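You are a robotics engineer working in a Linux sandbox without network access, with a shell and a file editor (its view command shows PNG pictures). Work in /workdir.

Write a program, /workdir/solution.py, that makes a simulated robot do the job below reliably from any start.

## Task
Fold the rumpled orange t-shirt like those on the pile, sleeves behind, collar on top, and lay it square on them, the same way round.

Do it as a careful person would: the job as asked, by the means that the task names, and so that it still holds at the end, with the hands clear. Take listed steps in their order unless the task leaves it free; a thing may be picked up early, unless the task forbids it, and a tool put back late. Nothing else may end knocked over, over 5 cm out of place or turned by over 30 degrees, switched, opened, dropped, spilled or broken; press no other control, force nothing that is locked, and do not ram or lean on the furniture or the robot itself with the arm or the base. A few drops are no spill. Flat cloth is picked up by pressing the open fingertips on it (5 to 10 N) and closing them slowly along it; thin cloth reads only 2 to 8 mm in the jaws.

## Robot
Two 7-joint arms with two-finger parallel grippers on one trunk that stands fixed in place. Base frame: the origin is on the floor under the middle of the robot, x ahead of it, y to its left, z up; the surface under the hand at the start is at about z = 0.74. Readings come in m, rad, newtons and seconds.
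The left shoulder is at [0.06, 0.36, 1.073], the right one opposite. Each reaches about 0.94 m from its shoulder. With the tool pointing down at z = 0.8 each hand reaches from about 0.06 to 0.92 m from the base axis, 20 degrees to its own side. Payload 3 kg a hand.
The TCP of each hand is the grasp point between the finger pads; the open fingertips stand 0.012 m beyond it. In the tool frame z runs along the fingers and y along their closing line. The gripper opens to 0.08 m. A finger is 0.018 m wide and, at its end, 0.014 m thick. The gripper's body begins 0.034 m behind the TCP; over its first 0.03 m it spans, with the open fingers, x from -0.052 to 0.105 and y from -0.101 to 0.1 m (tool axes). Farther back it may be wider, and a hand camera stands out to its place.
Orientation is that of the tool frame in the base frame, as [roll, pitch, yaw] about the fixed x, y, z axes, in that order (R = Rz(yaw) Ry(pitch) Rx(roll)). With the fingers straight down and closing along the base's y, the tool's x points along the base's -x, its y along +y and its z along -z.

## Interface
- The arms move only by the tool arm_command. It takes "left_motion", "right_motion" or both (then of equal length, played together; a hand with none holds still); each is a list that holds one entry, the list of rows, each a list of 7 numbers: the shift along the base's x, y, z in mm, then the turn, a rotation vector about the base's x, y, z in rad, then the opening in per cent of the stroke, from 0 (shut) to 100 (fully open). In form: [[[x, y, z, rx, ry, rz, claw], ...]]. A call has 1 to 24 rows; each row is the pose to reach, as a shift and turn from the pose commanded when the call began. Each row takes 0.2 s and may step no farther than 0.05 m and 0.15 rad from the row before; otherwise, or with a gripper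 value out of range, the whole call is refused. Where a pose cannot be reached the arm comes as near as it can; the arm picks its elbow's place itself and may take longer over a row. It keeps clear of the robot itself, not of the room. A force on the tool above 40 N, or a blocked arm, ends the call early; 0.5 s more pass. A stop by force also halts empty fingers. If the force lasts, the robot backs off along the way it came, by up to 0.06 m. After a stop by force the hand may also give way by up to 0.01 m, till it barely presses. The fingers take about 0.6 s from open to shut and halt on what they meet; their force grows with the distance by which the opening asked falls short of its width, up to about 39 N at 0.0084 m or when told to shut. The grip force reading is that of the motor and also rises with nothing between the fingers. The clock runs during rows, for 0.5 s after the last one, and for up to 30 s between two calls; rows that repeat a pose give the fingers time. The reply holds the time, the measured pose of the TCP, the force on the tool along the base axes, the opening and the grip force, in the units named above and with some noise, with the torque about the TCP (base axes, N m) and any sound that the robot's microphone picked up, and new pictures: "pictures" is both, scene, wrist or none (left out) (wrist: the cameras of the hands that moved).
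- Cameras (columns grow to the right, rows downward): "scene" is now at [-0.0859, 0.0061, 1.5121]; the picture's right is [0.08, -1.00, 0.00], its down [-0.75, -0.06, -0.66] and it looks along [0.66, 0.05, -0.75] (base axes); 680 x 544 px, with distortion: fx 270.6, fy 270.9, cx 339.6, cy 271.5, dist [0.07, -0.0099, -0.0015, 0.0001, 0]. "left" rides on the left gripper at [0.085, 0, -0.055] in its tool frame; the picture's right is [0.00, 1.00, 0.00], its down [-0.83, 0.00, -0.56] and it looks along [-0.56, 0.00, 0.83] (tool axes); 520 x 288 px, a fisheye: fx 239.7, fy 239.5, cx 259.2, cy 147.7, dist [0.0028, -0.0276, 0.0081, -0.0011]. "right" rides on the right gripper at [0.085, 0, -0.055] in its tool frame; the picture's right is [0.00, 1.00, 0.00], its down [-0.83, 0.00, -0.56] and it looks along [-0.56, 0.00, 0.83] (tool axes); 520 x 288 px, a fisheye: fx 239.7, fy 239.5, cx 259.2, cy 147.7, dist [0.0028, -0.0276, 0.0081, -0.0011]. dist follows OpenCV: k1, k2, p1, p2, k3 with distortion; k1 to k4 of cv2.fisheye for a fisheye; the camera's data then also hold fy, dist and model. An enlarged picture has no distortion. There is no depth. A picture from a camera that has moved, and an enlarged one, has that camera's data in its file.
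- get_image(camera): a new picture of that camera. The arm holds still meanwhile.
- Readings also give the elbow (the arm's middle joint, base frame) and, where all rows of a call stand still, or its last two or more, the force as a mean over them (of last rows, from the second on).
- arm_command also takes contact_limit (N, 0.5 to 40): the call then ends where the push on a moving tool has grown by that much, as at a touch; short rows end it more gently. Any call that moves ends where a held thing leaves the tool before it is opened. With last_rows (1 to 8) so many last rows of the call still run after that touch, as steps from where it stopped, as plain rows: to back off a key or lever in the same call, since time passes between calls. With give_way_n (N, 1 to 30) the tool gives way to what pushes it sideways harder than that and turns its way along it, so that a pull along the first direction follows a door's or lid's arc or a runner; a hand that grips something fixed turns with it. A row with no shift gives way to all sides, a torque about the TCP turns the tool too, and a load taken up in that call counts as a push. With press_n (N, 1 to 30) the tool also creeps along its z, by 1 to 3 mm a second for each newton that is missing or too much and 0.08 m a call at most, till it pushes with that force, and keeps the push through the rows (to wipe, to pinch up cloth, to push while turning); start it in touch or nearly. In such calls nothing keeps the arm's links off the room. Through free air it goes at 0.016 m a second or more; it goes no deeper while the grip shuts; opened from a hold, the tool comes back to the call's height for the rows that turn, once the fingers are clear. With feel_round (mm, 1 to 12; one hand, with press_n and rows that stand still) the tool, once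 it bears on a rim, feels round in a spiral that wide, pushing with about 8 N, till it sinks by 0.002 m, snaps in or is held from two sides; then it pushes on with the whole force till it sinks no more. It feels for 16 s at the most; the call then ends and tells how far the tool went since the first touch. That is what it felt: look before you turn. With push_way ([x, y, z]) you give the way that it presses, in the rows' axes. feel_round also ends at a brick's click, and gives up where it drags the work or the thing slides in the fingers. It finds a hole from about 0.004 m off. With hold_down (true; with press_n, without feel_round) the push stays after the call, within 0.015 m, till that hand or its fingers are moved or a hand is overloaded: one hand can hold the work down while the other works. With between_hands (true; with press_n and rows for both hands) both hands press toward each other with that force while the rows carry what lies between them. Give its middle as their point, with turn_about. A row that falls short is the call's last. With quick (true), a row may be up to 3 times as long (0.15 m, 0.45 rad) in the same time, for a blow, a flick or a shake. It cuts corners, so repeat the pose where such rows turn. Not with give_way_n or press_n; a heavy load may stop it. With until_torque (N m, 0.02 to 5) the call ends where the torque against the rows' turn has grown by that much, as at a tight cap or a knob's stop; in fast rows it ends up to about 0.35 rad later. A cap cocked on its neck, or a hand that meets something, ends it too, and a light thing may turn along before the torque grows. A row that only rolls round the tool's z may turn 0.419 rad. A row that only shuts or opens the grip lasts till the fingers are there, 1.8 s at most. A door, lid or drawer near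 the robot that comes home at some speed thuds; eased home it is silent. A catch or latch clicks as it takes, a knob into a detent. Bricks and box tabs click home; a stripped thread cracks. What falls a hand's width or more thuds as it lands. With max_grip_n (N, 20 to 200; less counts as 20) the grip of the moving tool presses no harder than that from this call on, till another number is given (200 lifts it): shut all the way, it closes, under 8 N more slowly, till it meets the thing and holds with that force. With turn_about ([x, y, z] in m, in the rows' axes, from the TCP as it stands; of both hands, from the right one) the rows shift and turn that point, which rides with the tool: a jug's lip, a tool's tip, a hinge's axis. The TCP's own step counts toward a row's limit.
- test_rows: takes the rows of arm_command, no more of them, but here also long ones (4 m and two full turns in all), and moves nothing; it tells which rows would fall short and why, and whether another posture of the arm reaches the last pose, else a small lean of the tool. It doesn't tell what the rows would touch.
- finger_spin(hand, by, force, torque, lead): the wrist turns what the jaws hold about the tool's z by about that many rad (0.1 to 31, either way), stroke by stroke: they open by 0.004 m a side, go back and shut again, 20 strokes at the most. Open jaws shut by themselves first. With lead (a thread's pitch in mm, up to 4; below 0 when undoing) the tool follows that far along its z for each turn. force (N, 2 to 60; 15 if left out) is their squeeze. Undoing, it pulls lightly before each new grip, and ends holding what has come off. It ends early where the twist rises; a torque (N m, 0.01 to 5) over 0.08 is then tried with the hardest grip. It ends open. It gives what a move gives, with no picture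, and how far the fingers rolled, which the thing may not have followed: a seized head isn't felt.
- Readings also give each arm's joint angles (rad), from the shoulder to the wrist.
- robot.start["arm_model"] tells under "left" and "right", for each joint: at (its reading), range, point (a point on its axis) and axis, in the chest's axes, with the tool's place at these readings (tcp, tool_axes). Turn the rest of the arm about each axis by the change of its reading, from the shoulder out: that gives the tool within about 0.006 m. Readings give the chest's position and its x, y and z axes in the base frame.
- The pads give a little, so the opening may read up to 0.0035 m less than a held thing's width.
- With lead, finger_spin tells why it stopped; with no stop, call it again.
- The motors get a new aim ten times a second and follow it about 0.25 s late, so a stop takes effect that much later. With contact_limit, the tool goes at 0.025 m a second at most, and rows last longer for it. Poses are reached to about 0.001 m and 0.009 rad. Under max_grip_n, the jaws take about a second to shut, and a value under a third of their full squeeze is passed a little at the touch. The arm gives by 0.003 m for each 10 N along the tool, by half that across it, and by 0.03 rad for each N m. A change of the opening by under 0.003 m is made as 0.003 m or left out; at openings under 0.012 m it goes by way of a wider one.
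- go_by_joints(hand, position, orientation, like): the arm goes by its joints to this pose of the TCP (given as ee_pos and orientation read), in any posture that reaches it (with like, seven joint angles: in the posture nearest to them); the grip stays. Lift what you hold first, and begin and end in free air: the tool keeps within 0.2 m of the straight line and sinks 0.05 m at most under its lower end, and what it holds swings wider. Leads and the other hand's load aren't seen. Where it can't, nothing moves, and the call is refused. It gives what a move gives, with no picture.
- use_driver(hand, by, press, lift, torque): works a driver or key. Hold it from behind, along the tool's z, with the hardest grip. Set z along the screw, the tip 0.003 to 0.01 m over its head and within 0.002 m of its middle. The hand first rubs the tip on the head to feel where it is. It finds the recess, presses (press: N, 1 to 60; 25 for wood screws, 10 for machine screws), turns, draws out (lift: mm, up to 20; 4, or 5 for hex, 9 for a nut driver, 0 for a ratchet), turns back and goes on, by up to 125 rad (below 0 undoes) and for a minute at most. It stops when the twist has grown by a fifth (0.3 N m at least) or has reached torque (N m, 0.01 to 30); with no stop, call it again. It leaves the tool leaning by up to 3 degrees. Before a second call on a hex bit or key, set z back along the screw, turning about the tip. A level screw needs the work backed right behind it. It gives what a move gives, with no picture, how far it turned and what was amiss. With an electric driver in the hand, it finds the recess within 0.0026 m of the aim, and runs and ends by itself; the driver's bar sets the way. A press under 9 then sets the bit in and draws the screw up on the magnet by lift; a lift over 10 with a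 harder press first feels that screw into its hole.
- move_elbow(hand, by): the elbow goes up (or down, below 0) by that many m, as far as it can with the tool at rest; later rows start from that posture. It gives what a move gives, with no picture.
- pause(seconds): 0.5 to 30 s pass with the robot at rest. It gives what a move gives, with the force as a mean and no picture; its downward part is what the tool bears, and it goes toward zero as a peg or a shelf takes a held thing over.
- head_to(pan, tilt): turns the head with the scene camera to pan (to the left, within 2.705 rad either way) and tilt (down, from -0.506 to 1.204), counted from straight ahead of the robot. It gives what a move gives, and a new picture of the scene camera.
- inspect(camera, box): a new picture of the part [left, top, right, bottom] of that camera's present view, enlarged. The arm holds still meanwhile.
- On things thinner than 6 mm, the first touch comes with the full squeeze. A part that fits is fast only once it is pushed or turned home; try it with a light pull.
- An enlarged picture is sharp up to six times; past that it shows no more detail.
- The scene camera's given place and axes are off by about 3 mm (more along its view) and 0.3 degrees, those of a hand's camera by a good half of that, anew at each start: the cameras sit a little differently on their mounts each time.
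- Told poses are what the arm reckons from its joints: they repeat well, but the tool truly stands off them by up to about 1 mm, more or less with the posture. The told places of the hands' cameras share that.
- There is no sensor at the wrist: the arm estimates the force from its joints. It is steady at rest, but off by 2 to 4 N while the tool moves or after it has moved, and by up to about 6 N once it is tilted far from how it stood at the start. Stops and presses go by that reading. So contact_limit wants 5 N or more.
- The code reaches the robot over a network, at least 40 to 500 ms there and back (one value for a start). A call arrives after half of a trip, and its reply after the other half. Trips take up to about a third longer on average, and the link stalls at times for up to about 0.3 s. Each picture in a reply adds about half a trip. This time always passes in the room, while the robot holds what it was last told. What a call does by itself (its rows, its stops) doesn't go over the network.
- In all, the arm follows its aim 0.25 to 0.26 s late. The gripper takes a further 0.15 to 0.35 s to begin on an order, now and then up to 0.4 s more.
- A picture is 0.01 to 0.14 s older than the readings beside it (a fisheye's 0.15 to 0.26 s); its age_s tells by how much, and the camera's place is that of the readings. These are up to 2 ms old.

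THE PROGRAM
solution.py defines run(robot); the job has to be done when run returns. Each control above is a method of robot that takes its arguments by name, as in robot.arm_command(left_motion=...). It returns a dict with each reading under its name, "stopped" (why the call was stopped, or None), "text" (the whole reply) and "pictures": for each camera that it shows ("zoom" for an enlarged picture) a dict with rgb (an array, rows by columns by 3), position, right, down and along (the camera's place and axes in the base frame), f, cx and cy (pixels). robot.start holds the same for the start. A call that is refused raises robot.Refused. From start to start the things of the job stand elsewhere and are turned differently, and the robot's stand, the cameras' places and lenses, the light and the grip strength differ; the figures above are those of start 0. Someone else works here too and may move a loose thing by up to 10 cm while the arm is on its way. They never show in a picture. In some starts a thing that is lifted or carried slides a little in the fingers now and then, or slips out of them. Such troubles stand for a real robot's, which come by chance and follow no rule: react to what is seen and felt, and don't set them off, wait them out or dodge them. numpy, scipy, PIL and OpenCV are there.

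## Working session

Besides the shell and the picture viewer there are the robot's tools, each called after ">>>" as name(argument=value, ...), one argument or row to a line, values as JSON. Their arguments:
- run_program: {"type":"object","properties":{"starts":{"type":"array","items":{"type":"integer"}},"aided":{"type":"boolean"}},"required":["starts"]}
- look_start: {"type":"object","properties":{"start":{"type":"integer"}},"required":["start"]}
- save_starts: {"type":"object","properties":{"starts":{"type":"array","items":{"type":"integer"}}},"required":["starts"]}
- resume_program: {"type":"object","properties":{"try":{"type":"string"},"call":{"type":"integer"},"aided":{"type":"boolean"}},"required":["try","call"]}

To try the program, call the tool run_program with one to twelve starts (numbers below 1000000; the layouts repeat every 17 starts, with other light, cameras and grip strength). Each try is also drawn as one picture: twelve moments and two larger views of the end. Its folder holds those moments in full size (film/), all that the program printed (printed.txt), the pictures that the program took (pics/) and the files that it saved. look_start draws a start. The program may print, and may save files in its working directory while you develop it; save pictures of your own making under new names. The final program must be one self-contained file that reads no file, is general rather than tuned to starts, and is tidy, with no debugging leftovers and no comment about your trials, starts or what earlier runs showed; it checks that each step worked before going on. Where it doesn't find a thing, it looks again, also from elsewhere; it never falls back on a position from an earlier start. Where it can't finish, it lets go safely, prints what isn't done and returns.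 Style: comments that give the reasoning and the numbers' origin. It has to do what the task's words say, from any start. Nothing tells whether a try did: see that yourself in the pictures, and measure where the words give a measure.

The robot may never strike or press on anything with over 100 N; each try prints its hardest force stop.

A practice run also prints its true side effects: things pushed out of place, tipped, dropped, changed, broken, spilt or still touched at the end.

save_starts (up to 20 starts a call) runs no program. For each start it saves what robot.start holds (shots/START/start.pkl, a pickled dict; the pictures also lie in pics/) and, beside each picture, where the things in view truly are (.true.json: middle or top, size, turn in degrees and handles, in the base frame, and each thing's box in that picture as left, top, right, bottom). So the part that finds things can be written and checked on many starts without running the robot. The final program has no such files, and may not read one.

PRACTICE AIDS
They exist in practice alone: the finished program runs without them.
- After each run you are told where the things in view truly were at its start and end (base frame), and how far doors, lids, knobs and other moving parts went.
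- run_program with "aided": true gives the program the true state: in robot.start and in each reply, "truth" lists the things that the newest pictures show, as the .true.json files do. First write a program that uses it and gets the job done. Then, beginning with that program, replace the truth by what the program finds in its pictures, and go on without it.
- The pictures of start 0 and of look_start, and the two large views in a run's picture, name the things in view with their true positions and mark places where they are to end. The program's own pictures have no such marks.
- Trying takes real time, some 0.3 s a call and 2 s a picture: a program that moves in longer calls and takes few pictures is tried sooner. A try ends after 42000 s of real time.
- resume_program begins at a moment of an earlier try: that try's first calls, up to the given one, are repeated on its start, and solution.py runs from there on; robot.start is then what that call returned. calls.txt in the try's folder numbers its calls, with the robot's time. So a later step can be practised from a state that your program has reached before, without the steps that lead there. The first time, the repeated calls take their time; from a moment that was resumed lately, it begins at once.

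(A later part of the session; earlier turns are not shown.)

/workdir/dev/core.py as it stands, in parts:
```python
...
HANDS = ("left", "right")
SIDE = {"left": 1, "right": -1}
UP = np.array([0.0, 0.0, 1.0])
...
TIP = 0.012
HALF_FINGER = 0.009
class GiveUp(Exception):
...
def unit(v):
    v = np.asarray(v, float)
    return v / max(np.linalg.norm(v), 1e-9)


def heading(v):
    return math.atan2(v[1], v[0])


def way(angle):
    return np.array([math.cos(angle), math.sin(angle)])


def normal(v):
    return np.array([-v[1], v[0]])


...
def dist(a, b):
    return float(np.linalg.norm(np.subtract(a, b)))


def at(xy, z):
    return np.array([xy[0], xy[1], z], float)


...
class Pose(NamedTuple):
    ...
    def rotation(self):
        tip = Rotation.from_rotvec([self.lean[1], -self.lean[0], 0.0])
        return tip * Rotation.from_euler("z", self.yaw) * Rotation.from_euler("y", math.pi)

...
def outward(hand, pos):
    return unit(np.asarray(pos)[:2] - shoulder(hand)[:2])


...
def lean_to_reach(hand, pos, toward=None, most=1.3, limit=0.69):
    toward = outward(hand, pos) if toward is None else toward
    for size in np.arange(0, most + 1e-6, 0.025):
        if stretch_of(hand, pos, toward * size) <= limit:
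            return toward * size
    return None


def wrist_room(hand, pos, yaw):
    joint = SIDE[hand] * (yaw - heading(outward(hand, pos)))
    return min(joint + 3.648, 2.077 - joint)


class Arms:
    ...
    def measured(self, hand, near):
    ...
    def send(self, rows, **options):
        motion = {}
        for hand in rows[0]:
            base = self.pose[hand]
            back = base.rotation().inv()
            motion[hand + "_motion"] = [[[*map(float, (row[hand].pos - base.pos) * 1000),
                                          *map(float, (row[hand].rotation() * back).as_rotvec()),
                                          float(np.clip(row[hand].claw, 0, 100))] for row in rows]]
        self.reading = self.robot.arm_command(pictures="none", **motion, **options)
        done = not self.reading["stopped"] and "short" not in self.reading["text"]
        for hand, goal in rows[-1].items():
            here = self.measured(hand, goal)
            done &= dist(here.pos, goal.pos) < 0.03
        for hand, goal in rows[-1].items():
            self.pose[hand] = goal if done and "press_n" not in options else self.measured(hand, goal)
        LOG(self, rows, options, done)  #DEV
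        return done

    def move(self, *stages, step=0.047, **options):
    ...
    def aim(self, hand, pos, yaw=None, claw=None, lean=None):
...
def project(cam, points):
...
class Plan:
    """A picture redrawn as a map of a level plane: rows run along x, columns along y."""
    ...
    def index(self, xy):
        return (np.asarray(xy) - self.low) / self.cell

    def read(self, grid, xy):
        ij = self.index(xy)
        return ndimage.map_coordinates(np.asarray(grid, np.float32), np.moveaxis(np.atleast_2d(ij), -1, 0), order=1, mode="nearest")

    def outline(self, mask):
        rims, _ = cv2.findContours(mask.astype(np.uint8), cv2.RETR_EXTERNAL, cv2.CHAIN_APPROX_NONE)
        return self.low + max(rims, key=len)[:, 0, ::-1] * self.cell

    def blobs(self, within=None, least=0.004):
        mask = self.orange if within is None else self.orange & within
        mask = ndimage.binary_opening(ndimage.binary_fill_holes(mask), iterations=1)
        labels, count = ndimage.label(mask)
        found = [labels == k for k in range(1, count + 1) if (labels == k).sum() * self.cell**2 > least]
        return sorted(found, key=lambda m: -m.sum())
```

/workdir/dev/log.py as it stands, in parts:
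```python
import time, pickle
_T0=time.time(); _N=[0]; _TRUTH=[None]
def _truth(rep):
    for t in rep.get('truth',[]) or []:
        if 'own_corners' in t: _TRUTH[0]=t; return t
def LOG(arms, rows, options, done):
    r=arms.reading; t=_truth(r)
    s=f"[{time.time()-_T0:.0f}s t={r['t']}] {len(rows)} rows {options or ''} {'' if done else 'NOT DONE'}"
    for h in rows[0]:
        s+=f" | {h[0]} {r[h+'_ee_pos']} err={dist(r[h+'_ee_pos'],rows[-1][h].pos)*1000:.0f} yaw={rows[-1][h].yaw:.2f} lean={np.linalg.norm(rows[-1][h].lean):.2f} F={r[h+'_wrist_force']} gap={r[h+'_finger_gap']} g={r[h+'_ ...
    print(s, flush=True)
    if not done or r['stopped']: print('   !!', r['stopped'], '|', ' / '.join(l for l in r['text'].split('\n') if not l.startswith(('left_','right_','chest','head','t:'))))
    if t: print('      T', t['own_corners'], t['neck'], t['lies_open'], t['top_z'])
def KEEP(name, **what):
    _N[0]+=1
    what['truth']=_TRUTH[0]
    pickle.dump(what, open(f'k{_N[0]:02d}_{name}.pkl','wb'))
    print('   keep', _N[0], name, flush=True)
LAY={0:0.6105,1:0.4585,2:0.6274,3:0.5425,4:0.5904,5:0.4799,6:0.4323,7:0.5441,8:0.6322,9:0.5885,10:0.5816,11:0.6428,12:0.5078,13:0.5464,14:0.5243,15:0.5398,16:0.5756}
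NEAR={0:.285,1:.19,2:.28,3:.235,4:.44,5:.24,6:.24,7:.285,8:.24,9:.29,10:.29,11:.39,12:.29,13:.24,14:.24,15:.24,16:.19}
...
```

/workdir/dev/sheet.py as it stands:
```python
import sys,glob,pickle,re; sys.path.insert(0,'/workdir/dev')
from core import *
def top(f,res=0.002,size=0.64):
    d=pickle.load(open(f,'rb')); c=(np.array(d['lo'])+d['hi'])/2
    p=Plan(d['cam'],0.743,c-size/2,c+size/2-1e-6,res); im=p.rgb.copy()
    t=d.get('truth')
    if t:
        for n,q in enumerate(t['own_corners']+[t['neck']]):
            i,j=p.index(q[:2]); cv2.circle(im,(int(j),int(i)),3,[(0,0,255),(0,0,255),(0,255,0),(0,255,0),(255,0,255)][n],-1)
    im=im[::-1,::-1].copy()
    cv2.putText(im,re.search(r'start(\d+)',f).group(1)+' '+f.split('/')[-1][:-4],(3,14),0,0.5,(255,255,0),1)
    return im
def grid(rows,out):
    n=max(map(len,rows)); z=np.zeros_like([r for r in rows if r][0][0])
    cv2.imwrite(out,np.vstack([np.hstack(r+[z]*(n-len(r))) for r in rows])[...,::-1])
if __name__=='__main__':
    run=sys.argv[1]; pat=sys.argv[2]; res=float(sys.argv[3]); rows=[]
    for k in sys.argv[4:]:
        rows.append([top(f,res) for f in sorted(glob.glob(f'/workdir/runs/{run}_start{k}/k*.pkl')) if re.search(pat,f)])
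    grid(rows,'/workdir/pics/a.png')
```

View /workdir/pics/a.png

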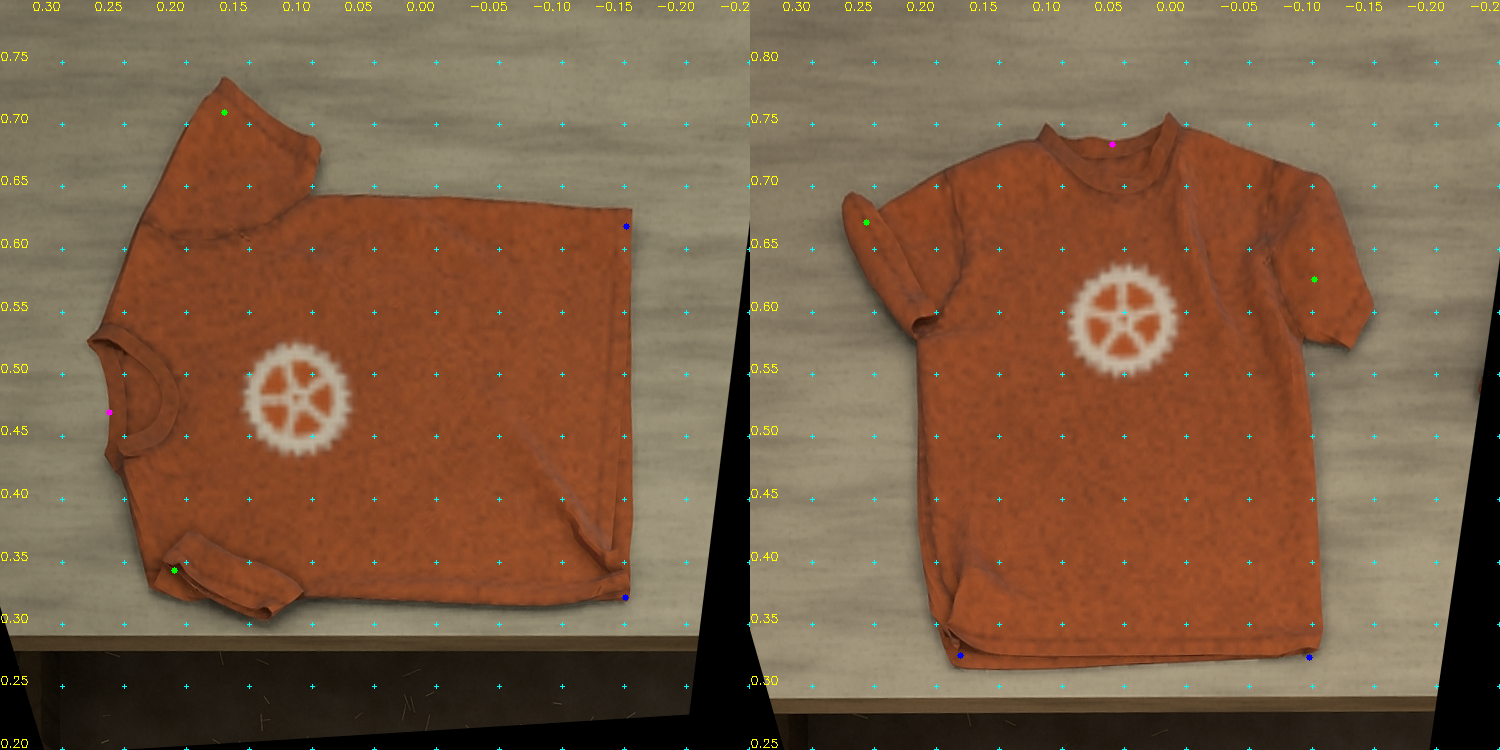

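```bash
cd /workdir; python3 - <<'E'
s=open('dev/core.py').read()
old=s[s.index("        done = not self.reading[\"stopped\"]"):s.index("        LOG(self, rows, options, done)")]
new='''        done = not self.reading["stopped"] and "short by" not in self.reading["text"]
        for hand, goal in rows[-1].items():
            self.pose[hand] = self.measured(hand, goal)
            done &= dist(self.pose[hand].pos, goal.pos) < 0.03
'''
s=s.replace(old,new)
open('dev/core.py','w').write(s)
s=open('dev/log.py').read()
s=s.replace("import time, pickle\n","import time, pickle, sys\n_OUT=open('full.txt','w')\ndef DEV(*a): print(*a,file=_OUT,flush=True)\n")
s=s.replace("    print(s, flush=True)","    DEV(s)").replace("print('   !!'","DEV('   !!'").replace("if t: print('      T'","if t: DEV('      T'").replace("print('   keep', _N[0], name, flush=True)","DEV('   keep', _N[0], name)")
s=s.replace("if not l.startswith(('left_','right_','chest','head','t:'))))","if not l.startswith(('left_','right_','chest','head','t:','left joints','right joints')))[:400])")
open('dev/log.py','w').write(s)
E
cat > dev/x.py <<'E'
class X:
    """experiment helpers"""
    def __init__(s, robot, k):
        s.robot=robot; s.a=Arms(robot); s.k=k
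        s.scene=robot.get_image(camera='scene')['pictures']['scene']
        s.top=0.74; s.floor=0.7524; s.near=NEAR[k]
    def zoom(s, pts):
        uv=project(s.scene,pts); lo=np.maximum(uv.min(0),0); hi=np.minimum(uv.max(0),[679,543])
        rep=s.robot.inspect(camera='scene',box=[int(v) for v in (*lo,*hi)]); _truth(rep)
        return rep['pictures']['zoom']
    def go(s,*st,**o):
        if not s.a.move(*st,**o): raise GiveUp('move')
    def park(s,hands=HANDS):
        a=s.a
        up={h:a.aim(h,at(a.pose[h].pos,max(a.pose[h].pos[2],0.93))) for h in hands}
        s.go(up,{h:a.aim(h,[0.45,0.56*SIDE[h],1.08],yaw=-SIDE[h]*1.2,claw=45) for h in hands})
    def look(s,name,c,r=0.3,z=0.003):
        lo,hi=np.array(c)-r,np.array(c)+r
        cam=s.zoom([[x,y,s.top] for x in (lo[0],hi[0]) for y in (lo[1],hi[1])])
        KEEP(name,cam=cam,lo=lo,hi=hi)
        p=Plan(cam,s.top+z,lo,hi)
        bl=p.blobs()
        return p,min(bl,key=lambda m:dist(p.xy[m].mean(0),c)) if bl else None
    def grip_pose(s,h,xy,close,turn=0.0,claw=45,prefer=None):
        best=None
        for dev in (0,0.3,-0.3,0.6,-0.6,0.9,-0.9,1.2,-1.2,1.57):
            for k in range(-3,4):
                yaw=close+dev-math.pi/2+k*math.pi
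                pos=at(xy,s.top+0.012)
                if min(wrist_room(h,pos,yaw),wrist_room(h,pos,yaw+turn))<0.25: continue
                fwd=way(yaw); sign=1 if fwd@outward(h,pos)>0 else -1
                lean=lean_to_reach(h,pos,fwd*sign,0.2 if sign>0 else 0.6)
                if lean is None: continue
                cost=abs(dev)+2*np.linalg.norm(lean)+0.1*abs(yaw+turn+SIDE[h]*(1.2 if prefer is None else prefer))
                if best is None or cost<best[0]: best=(cost,yaw,lean)
        size=np.linalg.norm(best[2])
        return Pose(at(xy,s.floor-TIP+TIP*math.cos(size)+HALF_FINGER*math.sin(size)),best[1],best[2],claw)
    def pinch(s,grips,thick=0.003,press=6):
        a=s.a
        lift=lambda dz:{h:g._replace(pos=g.pos+UP*dz) for h,g in grips.items()}
        s.go({h:a.aim(h,g.pos+UP*0.15,g.yaw,g.claw) for h,g in grips.items()})
        s.go(lift(thick+0.025),{**lift(thick+0.004),'rows':2})
        s.go({**{h:a.pose[h] for h in grips},'rows':4},press_n=press,push_way=[0,0,-1])
        rise={h:0.0035 if a.pose[h].pos[2]<grips[h].pos[2]+0.001 else 0.0 for h in grips}
        DEV('   thickness',{h:round(1000*(a.pose[h].pos[2]-grips[h].pos[2]),1) for h in grips})
        P={h:a.pose[h]._replace(pos=a.pose[h].pos+UP*rise[h]) for h in grips}
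        st=[P] if any(rise.values()) else []
        s.go(*st,{**{h:p._replace(claw=0) for h,p in P.items()},'rows':2})
    def letgo(s,hands,claw=35):
        a=s.a
        o={h:a.pose[h]._replace(pos=a.pose[h].pos+UP*0.0025,claw=claw) for h in hands}
        return [o,{**o,'rows':4},{h:a.aim(h,p.pos+UP*0.14,claw=claw) for h,p in o.items()}]
    def carry(s,stages,claw=35):
        """stages, then open and rise, in as few calls as possible"""
        a=s.a; last=stages[-1]; hands=[h for h in HANDS if h in last]
        s.go(*stages)
        s.go(*s.letgo(hands,claw))
    def fold(s,moves,close,thick=0.003,land=0.010,high=0.33,prefer=None):
        a=s.a
        g={h:s.grip_pose(h,m[0],close,prefer=prefer) for h,m in moves.items()}
        s.pinch(g,thick)
        st=[]
        for t in np.linspace(0,math.pi,8)[1:]:
            f=(1-math.cos(t))/2
            st.append({h:a.aim(h,at(m[0]+(m[1]-m[0])*f,s.floor+thick+(land-thick)*f+high*dist(*m)*math.sin(t)),claw=0) for h,m in moves.items()})
        s.carry(st)
E
cat > dev/e1.py <<'E'
def run(robot):
    s=X(robot,10); a=s.a
    O=np.array([0.319,0.050]); d=unit([1,0.025]); n=normal(d); W=0.092
    c=O+d*0.21
    def uv(p,m): o=p.outline(m)-O; return o@n,o@d
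    for rnd in range(2):
        for h in HANDS:
            sd=SIDE[h]
            for v0,v1 in ((0.26,0.36),(0.03,0.06)) if rnd==0 else ((0.0,0.43),):
                p,m=s.look(f'side{h[0]}',c)
                u,v=uv(p,m); u=u*sd; ok=(v>v0)&(v<v1)
                i=np.argmax(np.where(ok,u,-1)); e=u[i]; vv=float(np.clip(v[i],0.03,0.385))
                DEV('side',h,e,vv)
                if e<W+0.018: continue
                g=e-0.016; reach=g-0.018-W
                s.fold({h:(O+d*vv+n*sd*g,O+d*vv+n*sd*(W-reach-0.004))},heading(n),prefer=0)
                s.park([h])
    p,m=s.look('strip',c)
    u,v=uv(p,m); v0=np.percentile(v,3); ok=v<v0+0.05; ul,ur=u[ok].max(),u[ok].min(); DEV('strip',v0,ul,ur,v.max())
    mid=(ul+ur)/2; half=max(0.078,(ul-ur)/2-0.018)
    mv={h:(O+d*(v0+0.018)+n*(mid+SIDE[h]*half),O+d*(v.max()-0.05)+n*SIDE[h]*half) for h in HANDS}
    s.fold(mv,heading(d),thick=0.006,land=0.02,high=0.42)
    s.park()
    s.look('folded',O+d*0.32,0.2,0.01)
E
cat dev/core.py dev/log.py dev/x.py dev/e1.py > solution.py
cat > dev/fake.py <<'E'
"""Kinematic stand-in: checks the rows' form and replays a picture."""
import sys,pickle,json,runpy,numpy as np,os,math
from scipy.spatial.transform import Rotation as R
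class Refused(Exception): pass
class Fake:
    Refused=Refused
    def __init__(s,k,pics=()):
        s.start=pickle.load(open(f'/workdir/shots/{k}/start.pkl','rb'))
        s.start['truth']=json.load(open(f'/workdir/shots/{k}/pics/000_scene.true.json'))['things']
        s.r=dict(s.start); s.t=0; s.pics=[pickle.load(open(f,'rb'))['cam'] for f in pics]
    def arm_command(s,pictures=None,**kw):
        r=dict(s.r); n=0
        for h in('left','right'):
            if h+'_motion' not in kw: continue
            rows=np.array(kw[h+'_motion'][0]); assert 1<=len(rows)<=24; n=len(rows)
            prev=np.zeros(7); m=3 if kw.get('quick') else 1
            for row in rows:
                assert np.linalg.norm(row[:3]-prev[:3])<=50*m,row
                assert (R.from_rotvec(row[3:6])*R.from_rotvec(prev[3:6]).inv()).magnitude()<=0.15*m
                assert np.linalg.norm(row[3:6]-prev[3:6])<=0.3*m
                prev=row
            p=np.array(r[h+'_ee_pos'])+prev[:3]/1000
            if 'press_n' in kw and p[2]<0.8: p[2]=0.7545
            ro=R.from_rotvec(prev[3:6])*R.from_euler('xyz',r[h+'_orientation'])
            sg=1 if h=='left' else -1
            az=lambda p:math.atan2(p[1]-0.36*sg,p[0]-0.06)
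            q=list(r[h+'_joint angles']); q[6]+=sg*(prev[5]-az(p)+az(r[h+'_ee_pos'])); r[h+'_joint angles']=q
            r[h+'_ee_pos']=[round(float(v),4) for v in p]; r[h+'_orientation']=list(ro.as_euler('xyz'))
            r[h+'_finger_gap']=max(0.004,prev[6]*0.0008); r[h+'_grip_force']=25 if prev[6]<1 else 0
            r[h+'_wrist_force']=[0,0,6 if 'press_n' in kw else 0]
        s.t+=n*0.2+0.7; r['t']=round(s.t,1); s.r=r
        return r
    def test_rows(s,**kw): return {'text':'all rows can be reached','stopped':None}
    def inspect(s,camera,box):
        assert box[2]>box[0] and box[3]>box[1]
        return {'pictures':{'zoom':s.pics[0] if s.pics else s.start['pictures'][camera]},'truth':s.start['truth'],'stopped':None}
    def get_image(s,camera):
        return {'pictures':{camera:s.start['pictures'][camera]},'truth':s.start['truth'],'stopped':None}
    def head_to(s,pan,tilt): return {**s.r,'pictures':s.start['pictures']}
    def pause(s,seconds): return s.r
if __name__=='__main__':
    pics=[os.path.abspath(f) for f in sys.argv[1:] if f.endswith('.pkl')]
    os.makedirs('/tmp/fk',exist_ok=True); os.chdir('/tmp/fk')
    for k in [int(a) for a in sys.argv[1:] if a.isdigit()]: print('=====',k); runpy.run_path('/workdir/solution.py')['run'](Fake(k,pics))
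E
python3 dev/fake.py 10 runs/004_start10/k11_end.pkl; grep -v '   T' /tmp/fk/full.txt | cut -c1-170 | head -22; tail -3 /tmp/fk/full.txt | cut -c1-200
```

```text
===== 10
   keep 1 sidel
side left 0.21453296891918314 0.35140581758442885
[0s t=1.7] 5 rows   | l [0.6653, 0.2573, 0.9024] err=0 yaw=0.02 lean=0.00 F=[0, 0, 0] gap=0.036000000000000004 g=0
[0s t=3.4] 5 rows   | l [0.6653, 0.2573, 0.7594] err=0 yaw=0.02 lean=0.00 F=[0, 0, 0] gap=0.036000000000000004 g=0
[0s t=4.9] 4 rows {'press_n': 6, 'push_way': [0, 0, -1]}  | l [0.6653, 0.2573, 0.7545] err=5 yaw=0.02 lean=0.00 F=[0, 0, 6] gap=0.036000000000000004 g=0
   thickness {'left': np.float64(2.1)}
[0s t=6.0] 2 rows   | l [0.6653, 0.2573, 0.7545] err=0 yaw=0.02 lean=0.00 F=[0, 0, 0] gap=0.004 g=25
[0s t=8.1] 7 rows   | l [0.6703, 0.0582, 0.7624] err=0 yaw=0.02 lean=0.00 F=[0, 0, 0] gap=0.004 g=25
[0s t=10.4] 8 rows   | l [0.6703, 0.0582, 0.9049] err=0 yaw=0.02 lean=0.00 F=[0, 0, 0] gap=0.028 g=0
[0s t=13.9] 14 rows   | l [0.45, 0.56, 1.08] err=0 yaw=-1.20 lean=0.00 F=[0, 0, 0] gap=0.036000000000000004 g=0
   keep 2 sidel
side left 0.15415183507613253 0.04580130407746578
[0s t=16.4] 9 rows   | l [0.3613, 0.1893, 0.9024] err=0 yaw=0.02 lean=0.00 F=[0, 0, 0] gap=0.036000000000000004 g=0
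[0s t=18.1] 5 rows   | l [0.3613, 0.1893, 0.7594] err=0 yaw=0.02 lean=0.00 F=[0, 0, 0] gap=0.036000000000000004 g=0
[0s t=19.6] 4 rows {'press_n': 6, 'push_way': [0, 0, -1]}  | l [0.3613, 0.1893, 0.7545] err=5 yaw=0.02 lean=0.00 F=[0, 0, 6] gap=0.036000000000000004 g=0
   thickness {'left': np.float64(2.1)}
[0s t=20.7] 2 rows   | l [0.3613, 0.1893, 0.7545] err=0 yaw=0.02 lean=0.00 F=[0, 0, 0] gap=0.004 g=25
[0s t=22.8] 7 rows   | l [0.3633, 0.111, 0.7624] err=0 yaw=0.02 lean=0.00 F=[0, 0, 0] gap=0.004 g=25
[0s t=25.1] 8 rows   | l [0.3633, 0.111, 0.9049] err=0 yaw=0.02 lean=0.00 F=[0, 0, 0] gap=0.028 g=0
[0s t=28.2] 12 rows   | l [0.45, 0.56, 1.08] err=0 yaw=-1.20 lean=0.00 F=[0, 0, 0] gap=0.036000000000000004 g=0
   keep 3 sider
side right 0.20588567077775285 0.2828772294231521
[0s t=103.7] 14 rows   | l [0.45, 0.56, 1.08] err=0 yaw=-1.20 lean=0.00 F=[0, 0, 0] gap=0.036000000000000004 g=0 | r [0.45, -0.56, 1.08] err=0 yaw=1.20 lean=0.00 F=[0, 0, 0] gap=0.036000000000000004 g
      T [[0.571, -0.115, 0.742], [0.658, -0.086, 0.742], [0.685, -0.055, 0.741], [0.506, -0.097, 0.741]] [0.607, 0.048, 0.742] 0.2 0.813
   keep 8 folded
```

>>> resume_program(
  try="004_start10",
  call=48,
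  aided=true,
)

```text
start 10: the program crashed; ended at 131 s after 9 calls; force stops 0; side effects: none; picture: runs/006_start10/film.png
truly, at the start (base frame, m): orange t-shirt middle [0.588, -0.052, 0.768], its own corners (two of the hem, then the upper outer ends) [[0.571, -0.115, 0.742], [0.658, -0.086, 0.742], [0.685, -0.055, 0.741], [0.506, -0.097, 0.741]], the middle of its top edge [0.607, 0.048, 0.742], 20% lying open; folded orange t-shirt middle [0.588, -0.36, 0.771], turned -113.0 degrees; folded orange t-shirt middle [0.587, -0.351, 0.75], turned -116.0 degrees
truly, at the end (base frame, m): orange t-shirt middle [0.542, 0.034, 0.746], its own corners (two of the hem, then the upper outer ends) [[0.33, 0.117, 0.749], [0.324, -0.097, 0.742], [0.626, -0.102, 0.741], [0.671, 0.048, 0.761]], the middle of its top edge [0.732, 0.061, 0.742], 73% lying open; folded orange t-shirt middle [0.588, -0.36, 0.771], turned -113.0 degrees; folded orange t-shirt middle [0.587, -0.351, 0.75], turned -116.0 degrees
Traceback (most recent call last):
  File "solution.py", line 332, in run
    s.park([h])
    ~~~~~~^^^^^
  File "solution.py", line 265, in park
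    s.go(up,{h:a.aim(h,[0.45,0.56*SIDE[h],1.08],yaw=-SIDE[h]*1.2,claw=45) for h in hands})
    ~~~~^^^^^^^^^^^^^^^^^^^^^^^^^^^^^^^^^^^^^^^^^^^^^^^^^^^^^^^^^^^^^^^^^^^^^^^^^^^^^^^^^^
  File "solution.py", line 261, in go
    if not s.a.move(*st,**o): raise GiveUp('move')
                              ^^^^^^^^^^^^^^^^^^^^
<run_path>.GiveUp: move
```

```bash
cd /workdir; grep -v '   T' runs/006_start10/full.txt | cut -c1-330; cat runs/006_start10/calls.txt | tail -14
```

```text
   keep 1 sidel
side left 0.21453296891918314 0.35140581758442885
[1365s t=113.3] 9 rows   | l [0.6659, 0.2567, 0.9022] err=1 yaw=0.02 lean=0.00 F=[1.4, 0.9, 0.3] gap=0.0363 g=0.0
[1373s t=114.9] 5 rows   | l [0.6649, 0.2572, 0.7603] err=1 yaw=0.02 lean=0.00 F=[2.0, 2.3, 1.1] gap=0.0363 g=0.1
[1390s t=116.2] 4 rows {'press_n': 6, 'push_way': [0, 0, -1]}  | l [0.665, 0.2572, 0.7574] err=3 yaw=0.03 lean=0.01 F=[0.8, 1.8, 4.6] gap=0.036 g=0.1
   thickness {'left': np.float64(5.0)}
[1480s t=122.7] 2 rows   | l [0.6654, 0.2563, 0.7578] err=1 yaw=0.03 lean=0.01 F=[-0.4, 0.6, 3.8] gap=0.0081 g=4.1
[1507s t=124.7] 7 rows   | l [0.6696, 0.0582, 0.7614] err=1 yaw=0.02 lean=0.00 F=[2.5, 2.7, 2.0] gap=0.0037 g=24.5
[1525s t=126.8] 8 rows   | l [0.6695, 0.0593, 0.9025] err=2 yaw=0.02 lean=0.00 F=[2.8, 0.2, -2.8] gap=0.0276 g=0.1
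[1530s t=130.5] 14 rows  NOT DONE | l [0.4523, 0.5533, 1.0779] err=7 yaw=-1.20 lean=0.00 F=[1.4, 0.0, -0.7] gap=0.0366 g=0.1
   !! stopped in row 14 (left hand): the arm was blocked; the commanded pose is now the measured one | the left forearm leant on something, up to 30 N / stops so far: 1 / stopped in row 14 (left hand): the arm was blocked; the commanded pose is now the measured one
44 104.2 s arm_command
45 107.3 s arm_command
46 110.3 s arm_command
47 110.4 s inspect
48 110.5 s inspect
49 110.7 s get_image
50 110.8 s inspect
51 113.3 s arm_command
52 114.9 s arm_command
53 116.2 s arm_command
54 122.7 s arm_command
55 124.7 s arm_command
56 126.8 s arm_command
57 130.5 s arm_command
```

View /workdir/runs/006_start10/film.png

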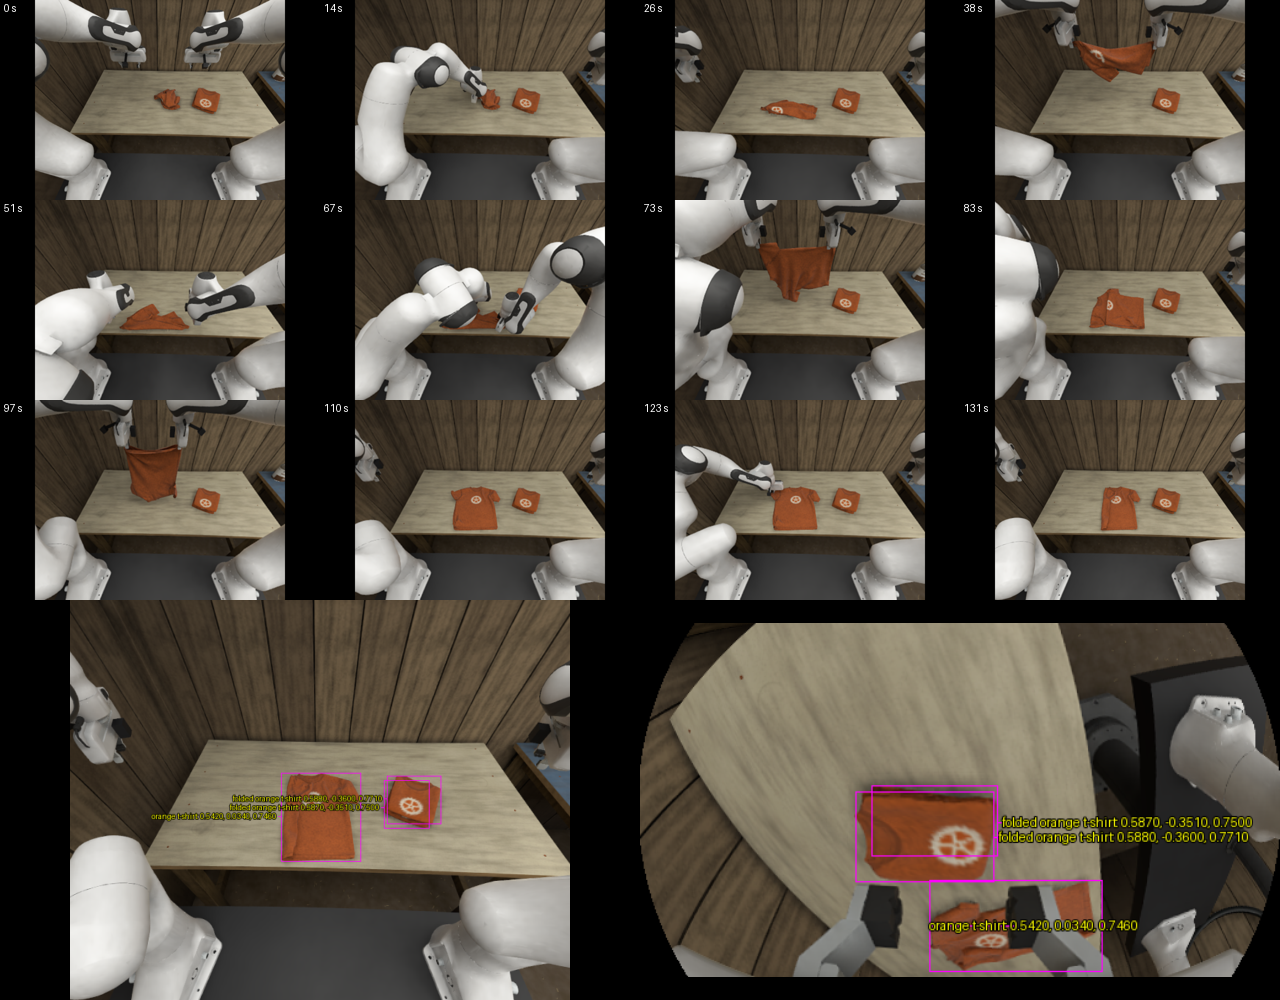

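```bash
cd /workdir; python3 - <<'E'
import cv2,numpy as np
ims=[cv2.resize(cv2.imread(f'shots/{k}/pics/000_scene.png')[60:420],(453,240),interpolation=cv2.INTER_AREA) for k in range(17)]
for k,i in enumerate(ims): cv2.putText(i,str(k),(200,20),0,0.7,(0,255,255),2)
ims+=[np.zeros_like(ims[0])]*3
cv2.imwrite('pics/b.png',np.vstack([np.hstack(ims[i:i+4]) for i in range(0,20,4)]))
E
```

```text
(no output)
```

View /workdir/pics/b.png

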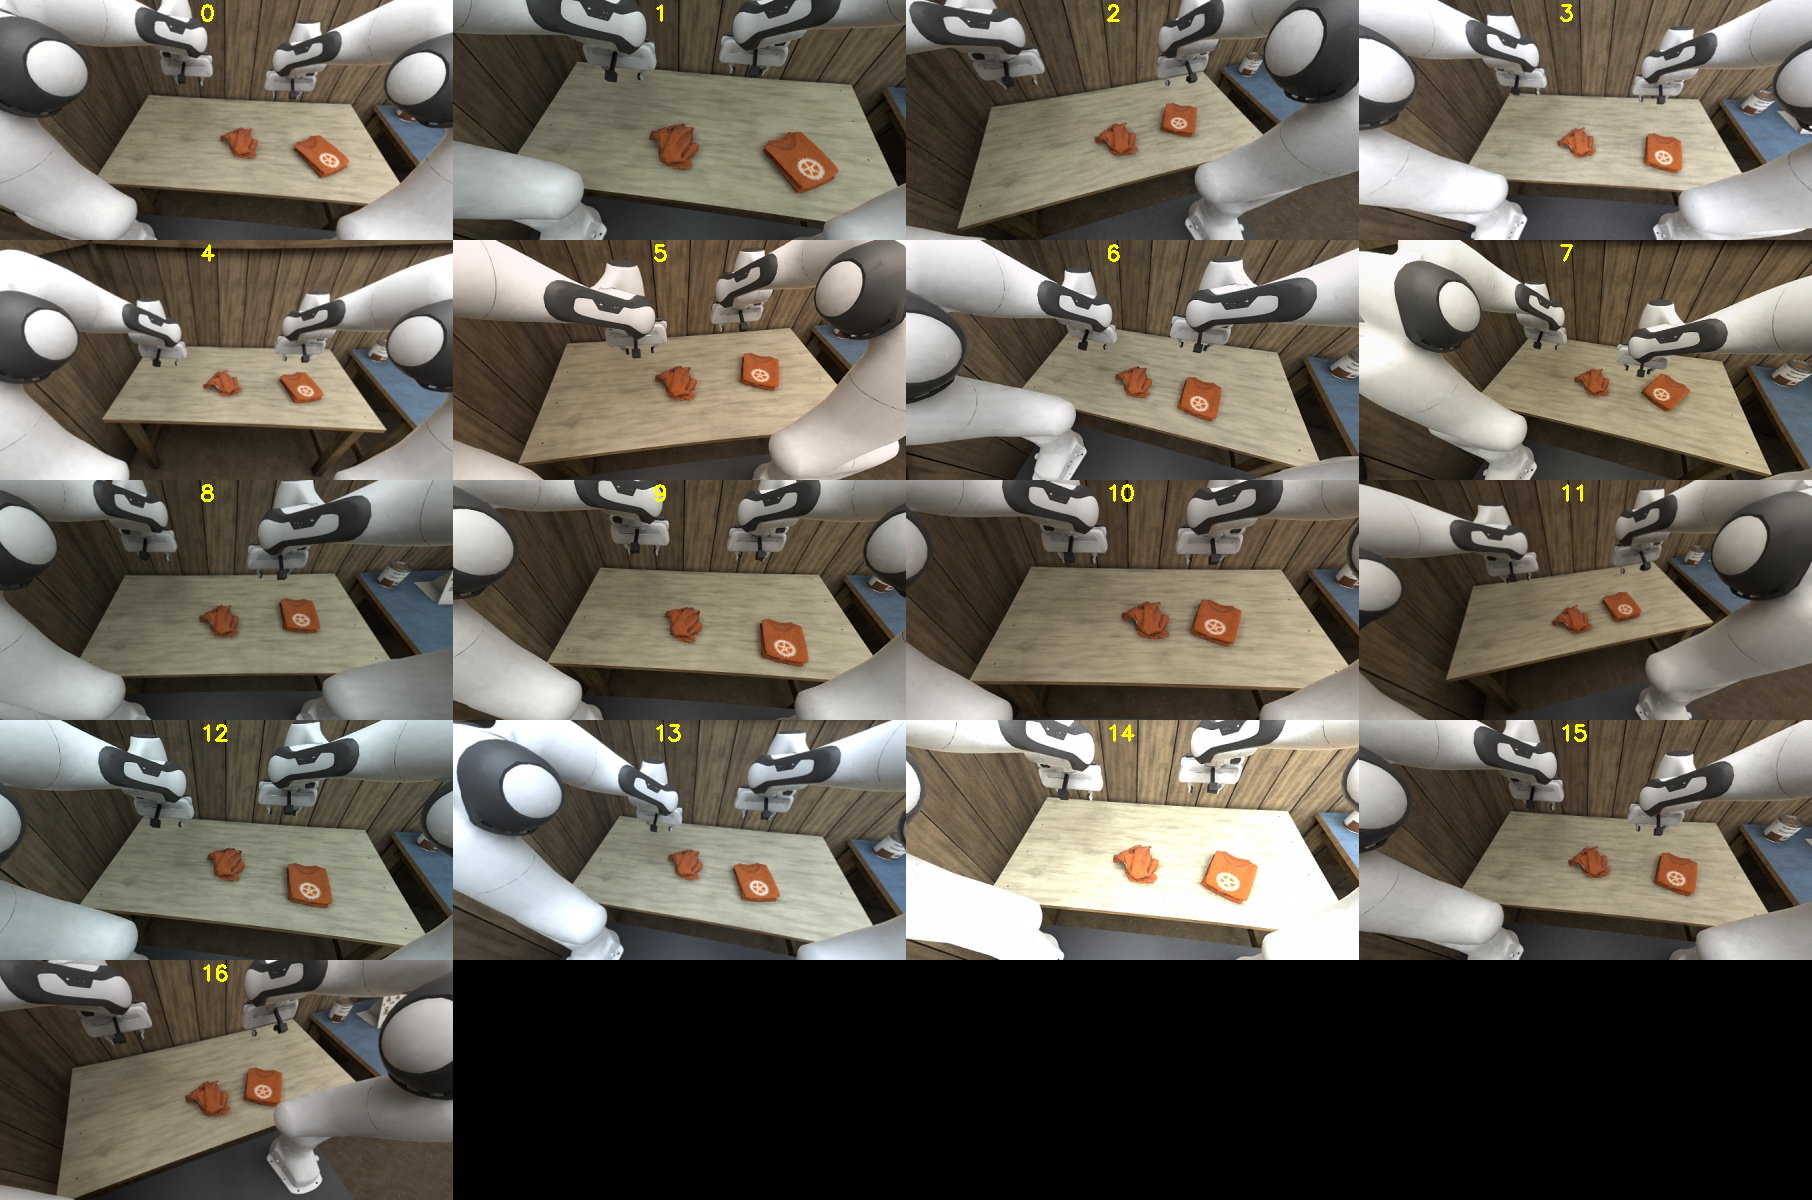

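```bash
cd /workdir; python3 - <<'E'
s=open('dev/log.py').read()
s=s.replace("g={r[h+'_grip_force']}\"","g={r[h+'_grip_force']} q={[round(v,1) for v in r[h+'_joint angles']]}\"")
open('dev/log.py','w').write(s)
s=open('dev/x.py').read()
old=s[s.index("    def park("):s.index("    def look(")]
new='''    def park(s,hands=HANDS):
        a=s.a
        up={h:a.aim(h,at(a.pose[h].pos,max(a.pose[h].pos[2],0.90))) for h in hands}
        P={h:a.aim(h,[0.55,0.38*SIDE[h],1.10],yaw=-SIDE[h]*0.5,claw=45) for h in hands}
        s.go(up,P)
        for h in hands:
            q=a.reading[h+'_joint angles']
            if max(abs(q[0]),abs(q[2]),abs(q[4]))>0.7:
                like=[0,0,0,2.0,0,1.13,-0.5]
                a.reading=s.robot.go_by_joints(hand=h,position=list(map(float,P[h].pos)),orientation=list(map(float,P[h].rotation().as_euler('xyz'))),like=like)
                a.pose[h]=a.measured(h,P[h]); DEV('   joints',q,'->',a.reading[h+'_joint angles'],a.reading['t'],a.reading['stopped'])
'''
s=s.replace(old,new)
s=s.replace("def pinch(s,grips,thick=0.003,press=6):","def pinch(s,grips,thick=0.003,press=6,inward=None):")
s=s.replace("""        s.go(*st,{**{h:p._replace(claw=0) for h,p in P.items()},'rows':2})""","""        sh={h:at(inward[h] if inward else way(grips[h].yaw+math.pi/2),0)*0.009 for h in grips}
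        E={h:p._replace(pos=p.pos+sh[h],claw=0) for h,p in P.items()}
        s.go(*st,{**E,'rows':4},{**E,'rows':2})""")
s=s.replace("        s.pinch(g,thick)\n","        s.pinch(g,thick,inward={h:unit(m[1]-m[0]) for h,m in moves.items()})\n        moves={h:(a.pose[h].pos[:2],m[1]) for h,m in moves.items()}\n")
open('dev/x.py','w').write(s)
s=open('dev/e1.py').read()
s=s.replace("    for rnd in range(2):","    s.park()\n    for rnd in range(2):")
s=s.replace("                p,m=s.look(f'side","                if (rnd,h,v0)==(0,'left',0.26): continue\n                p,m=s.look(f'side")
open('dev/e1.py','w').write(s)
E
cat dev/core.py dev/log.py dev/x.py dev/e1.py > solution.py; python3 dev/fake.py 10 runs/004_start10/k11_end.pkl; tail -3 /tmp/fk/full.txt | cut -c1-200
```

```text
===== 10
[0s t=90.7] 10 rows   | l [0.55, 0.38, 1.1] err=0 yaw=-0.50 lean=0.00 F=[0, 0, 0] gap=0.036000000000000004 g=0 q=[0.2, -0.0, 0.1, 2.1, 0.0, 1.1, np.float64(-0.5)] | r [0.55, -0.38, 1.1] err=0 yaw=0.50
      T [[0.571, -0.115, 0.742], [0.658, -0.086, 0.742], [0.685, -0.055, 0.741], [0.506, -0.097, 0.741]] [0.607, 0.048, 0.742] 0.2 0.813
   keep 7 folded
```

>>> resume_program(
  try="006_start10",
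  call=56,
  aided=true,
)

```text
start 10: the program ran to its end; ended at 198 s after 38 calls; force stops 0; side effects: none; picture: runs/007_start10/film.png
truly, at the start (base frame, m): orange t-shirt middle [0.588, -0.052, 0.768], its own corners (two of the hem, then the upper outer ends) [[0.571, -0.115, 0.742], [0.658, -0.086, 0.742], [0.685, -0.055, 0.741], [0.506, -0.097, 0.741]], the middle of its top edge [0.607, 0.048, 0.742], 20% lying open; folded orange t-shirt middle [0.588, -0.36, 0.771], turned -113.0 degrees; folded orange t-shirt middle [0.587, -0.351, 0.75], turned -116.0 degrees
truly, at the end (base frame, m): orange t-shirt middle [0.627, 0.054, 0.754], its own corners (two of the hem, then the upper outer ends) [[0.736, 0.101, 0.758], [0.739, -0.022, 0.754], [0.602, 0.008, 0.762], [0.658, 0.037, 0.757]], the middle of its top edge [0.725, 0.061, 0.742], 28% lying open; folded orange t-shirt middle [0.588, -0.36, 0.771], turned -113.0 degrees; folded orange t-shirt middle [0.587, -0.351, 0.75], turned -116.0 degrees
```

```bash
cd /workdir; grep -v '   T' runs/007_start10/full.txt | sed 's/, .push_way.: .0, 0, -1.//; s/lean=0.0. //g' | cut -c1-290; python3 - <<'E'
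import sys,glob; sys.path.insert(0,'dev')
from sheet import *
fs=sorted(glob.glob('runs/007_start10/k*.pkl'))
ims=[top(f,0.0012,0.54) for f in fs]
grid([ims[:4],ims[4:]],'pics/a.png')
E
```

```text
[125s t=130.1] 10 rows   | l [0.5502, 0.38, 1.0997] err=0 yaw=-0.50 F=[3.0, -1.8, 1.3] gap=0.0366 g=0.0 q=[1.5, -0.9, -1.2, 2.1, -0.9, 1.5, 0.1] | r [0.5496, -0.3802, 1.0994] err=1 yaw=0.50 F=[-1.5, -1.1, -0.8] gap=0.036 g=0.0 q=[0.2, -0.2, -0.2, 2.2, -0.1, 1.1, -0.5]
   joints [1.531, -0.948, -1.21, 2.138, -0.869, 1.504, 0.113] -> [-0.023, -0.192, -0.017, 2.211, -0.002, 1.124, -0.541] 133.3 None
   keep 1 sidel
side left 0.09417057629164517 0.0443017726078536
   keep 2 sider
side right 0.20588567077775285 0.2828772294231521
[132s t=135.7] 7 rows   | r [0.606, -0.1323, 0.9026] err=1 yaw=0.02 F=[-1.4, -0.1, -0.7] gap=0.036 g=0.1 q=[0.5, 0.4, -0.1, 2.1, 0.0, 0.7, 0.3]
[137s t=137.3] 5 rows   | r [0.607, -0.1338, 0.7597] err=1 yaw=0.02 F=[-1.0, -1.2, -0.5] gap=0.036 g=0.1 q=[0.4, 0.7, -0.0, 2.0, 0.1, 0.5, 0.3]
[148s t=138.7] 4 rows {'press_n': 6}  | r [0.6075, -0.1333, 0.7563] err=3 yaw=0.02 F=[-1.8, -1.6, 6.1] gap=0.036 g=0.0 q=[0.4, 0.7, -0.0, 2.0, 0.1, 0.5, 0.3]
   thickness {'right': np.float64(3.9)}
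[165s t=140.6] 6 rows   | r [0.6073, -0.1236, 0.7564] err=1 yaw=0.02 F=[-1.4, -0.4, 4.4] gap=0.0028 g=24.0 q=[0.5, 0.7, -0.0, 2.0, 0.1, 0.5, 0.3]
[183s t=142.7] 7 rows   | r [0.6013, 0.0483, 0.76] err=3 yaw=0.03 F=[-1.0, 0.5, 1.8] gap=0.0028 g=24.3 q=[0.7, 0.8, -0.0, 1.6, 0.0, 0.7, 0.6]
[205s t=145.0] 8 rows   | r [0.6009, 0.0484, 0.9028] err=1 yaw=0.02 F=[-1.1, -0.8, -2.5] gap=0.0279 g=0.1 q=[0.7, 0.6, -0.0, 1.7, 0.0, 0.9, 0.6]
[213s t=148.5] 12 rows   | r [0.55, -0.3805, 1.0997] err=1 yaw=0.50 F=[-0.7, -0.4, -1.2] gap=0.0369 g=0.1 q=[0.2, -0.2, -0.3, 2.2, -0.1, 1.1, -0.5]
   keep 3 sider
side right 0.1157638294540606 0.03905341246421095
[218s t=151.9] 10 rows   | r [0.3613, -0.0491, 0.9024] err=1 yaw=0.02 F=[-1.3, -1.8, -2.0] gap=0.0369 g=0.0 q=[0.6, -0.0, 0.2, 2.6, 0.0, 0.6, 0.8]
[223s t=154.3] 5 rows   | r [0.3602, -0.0482, 0.7591] err=1 yaw=0.02 F=[0.1, -1.8, -1.0] gap=0.0369 g=0.0 q=[0.6, 0.4, 0.1, 2.6, -0.3, 0.2, 1.0]
[235s t=156.2] 4 rows {'press_n': 6}  | r [0.3604, -0.0468, 0.7545] err=5 yaw=0.03 F=[-1.5, -2.0, 5.4] gap=0.0335 g=0.0 q=[0.7, 0.4, 0.1, 2.6, -0.3, 0.2, 1.0]
   thickness {'right': np.float64(2.1)}
[251s t=157.9] 6 rows   | r [0.3604, -0.0382, 0.7548] err=1 yaw=0.02 F=[-2.1, -5.1, 6.7] gap=0.0047 g=15.3 q=[0.7, 0.4, 0.1, 2.5, -0.3, 0.2, 1.0]
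[268s t=159.9] 7 rows   | r [0.3595, -0.0484, 0.7598] err=3 yaw=0.03 F=[-1.2, -0.3, -0.9] gap=0.0047 g=15.9 q=[0.6, 0.4, 0.1, 2.6, -0.2, 0.2, 1.0]
[286s t=162.1] 8 rows   | r [0.3601, -0.0485, 0.9024] err=1 yaw=0.03 F=[-0.3, -1.2, -1.3] gap=0.0276 g=0.1 q=[0.5, -0.0, 0.3, 2.6, 0.0, 0.6, 0.8]
[289s t=165.0] 11 rows   | r [0.5502, -0.3802, 1.0999] err=0 yaw=0.50 F=[-0.4, -0.3, -1.2] gap=0.0347 g=0.1 q=[0.2, -0.2, -0.2, 2.2, -0.0, 1.1, -0.5]
   keep 4 sidel
side left 0.10471728096125088 0.34265855067835777
   keep 5 sider
side right 0.11931272059880942 0.03
[294s t=168.1] 10 rows   | r [0.351, -0.0515, 0.9022] err=1 yaw=0.02 F=[-1.3, -1.2, -0.2] gap=0.0347 g=0.1 q=[0.5, -0.1, 0.3, 2.6, 0.0, 0.6, 0.8]
[299s t=169.6] 5 rows   | r [0.3516, -0.0531, 0.7588] err=1 yaw=0.02 F=[-2.0, -0.4, 0.6] gap=0.0347 g=0.0 q=[0.6, 0.4, 0.1, 2.6, -0.3, 0.2, 1.0]
[311s t=171.0] 4 rows {'press_n': 6}  | r [0.3517, -0.0533, 0.7549] err=4 yaw=0.03 F=[-1.6, -0.5, 3.8] gap=0.0344 g=0.1 q=[0.6, 0.4, 0.1, 2.6, -0.3, 0.1, 1.0]
   thickness {'right': np.float64(2.5)}
[325s t=172.8] 6 rows   | r [0.3517, -0.0439, 0.7548] err=0 yaw=0.03 F=[-0.2, -2.9, 5.7] gap=0.0053 g=17.0 q=[0.6, 0.4, 0.1, 2.6, -0.3, 0.2, 1.0]
[339s t=174.8] 7 rows   | r [0.3516, -0.044, 0.761] err=1 yaw=0.02 F=[-0.5, -0.6, -1.2] gap=0.0053 g=16.4 q=[0.6, 0.4, 0.1, 2.6, -0.3, 0.2, 1.0]
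[355s t=177.0] 8 rows   | r [0.3512, -0.0437, 0.903] err=1 yaw=0.02 F=[-0.8, -1.7, -2.2] gap=0.0282 g=0.0 q=[0.5, -0.0, 0.3, 2.6, 0.0, 0.6, 0.8]
[359s t=179.9] 11 rows   | r [0.55, -0.3806, 1.0995] err=1 yaw=0.50 F=[-1.0, -0.5, -1.6] gap=0.0353 g=0.1 q=[0.2, -0.2, -0.2, 2.2, -0.0, 1.1, -0.5]
   keep 6 strip
strip -0.011385327891487662 0.07632615180326016 -0.12531084647725815 0.43303031391365204
[363s t=182.9] 10 rows   | l [0.324, 0.1078, 0.9029] err=1 yaw=-1.55 F=[2.6, -1.5, 1.2] gap=0.0366 g=0.0 q=[0.5, -0.2, 0.3, 2.8, 0.1, 0.5, -0.9] | r [0.328, -0.0566, 0.9035] err=1 yaw=1.60 F=[-0.8, -1.4, -1.5] gap=0.0353 g=0.1 q=[0.7, -0.1, 0.1, 2.7, 0.0, 0.5, -0.8]
[374s t=185.4] 5 rows   | l [0.3238, 0.1091, 0.7627] err=1 yaw=-1.55 F=[2.9, -2.4, -1.2] gap=0.0357 g=0.2 q=[0.6, 0.3, 0.1, 2.8, -0.4, 0.1, -0.5] | r [0.3287, -0.0577, 0.7621] err=1 yaw=1.60 F=[-0.9, -2.5, -1.5] gap=0.0353 g=0.0 q=[0.7, 0.4, 0.1, 2.7, -0.2, 0.1, -0.6]
[386s t=186.8] 4 rows {'press_n': 6}  | l [0.3241, 0.1083, 0.7563] err=6 yaw=-1.55 F=[1.8, -1.5, 4.7] gap=0.0357 g=0.0 q=[0.6, 0.3, 0.1, 2.8, -0.4, 0.0, -0.5] | r [0.3286, -0.0575, 0.7568] err=5 yaw=1.60 F=[-1.2, -2.5, 6.4] gap=0.035 g=0.1 q=[0.8, 0.4, 0.0, 2.7, -0.2, 0.1, -0.6]
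   thickness {'left': np.float64(3.9), 'right': np.float64(4.4)}
[402s t=188.6] 6 rows   | l [0.3332, 0.1093, 0.7567] err=0 yaw=-1.55 F=[-0.8, -0.1, 0.6] gap=0.0071 g=4.4 q=[0.6, 0.3, 0.1, 2.7, -0.4, 0.1, -0.5] | r [0.3372, -0.0561, 0.7572] err=1 yaw=1.60 F=[-2.3, -0.3, 4.3] gap=0.0031 g=23.7 q=[0.7, 0.4, 0.1, 2.6, -0.2, 0.1, -0.6]
[438s t=192.0] 14 rows   | l [0.7005, 0.1425, 0.7732] err=1 yaw=-1.55 F=[2.7, 1.1, -1.3] gap=0.0043 g=23.6 q=[0.1, 0.8, 0.2, 1.7, -0.3, 0.7, -1.0] | r [0.7051, -0.0235, 0.7725] err=1 yaw=1.60 F=[-1.0, -0.7, -1.4] gap=0.0031 g=23.9 q=[0.4, 1.0, 0.1, 1.4, -0.1, 0.8, -1.1]
[465s t=194.9] 8 rows   | l [0.7007, 0.1438, 0.9123] err=4 yaw=-1.54 F=[0.5, -0.8, -1.4] gap=0.0285 g=0.1 q=[-0.0, 0.6, 0.4, 1.7, -0.3, 0.9, -1.0] | r [0.7043, -0.0235, 0.912] err=3 yaw=1.60 F=[-0.7, -0.8, -2.2] gap=0.0282 g=0.1 q=[0.4, 0.7, 0.1, 1.4, -0.1, 1.0, -1.1]
[468s t=197.8] 11 rows   | l [0.5494, 0.3794, 1.1007] err=1 yaw=-0.50 F=[-0.1, 1.8, -1.0] gap=0.0353 g=0.1 q=[-0.3, -0.2, 0.2, 2.2, 0.1, 1.1, -0.6] | r [0.5498, -0.3798, 1.0997] err=0 yaw=0.50 F=[-1.4, -0.1, -0.6] gap=0.0353 g=0.2 q=[0.2, -0.2, -0.2, 2.2, -0.0, 1.1, -0.5]
   keep 7 folded
```

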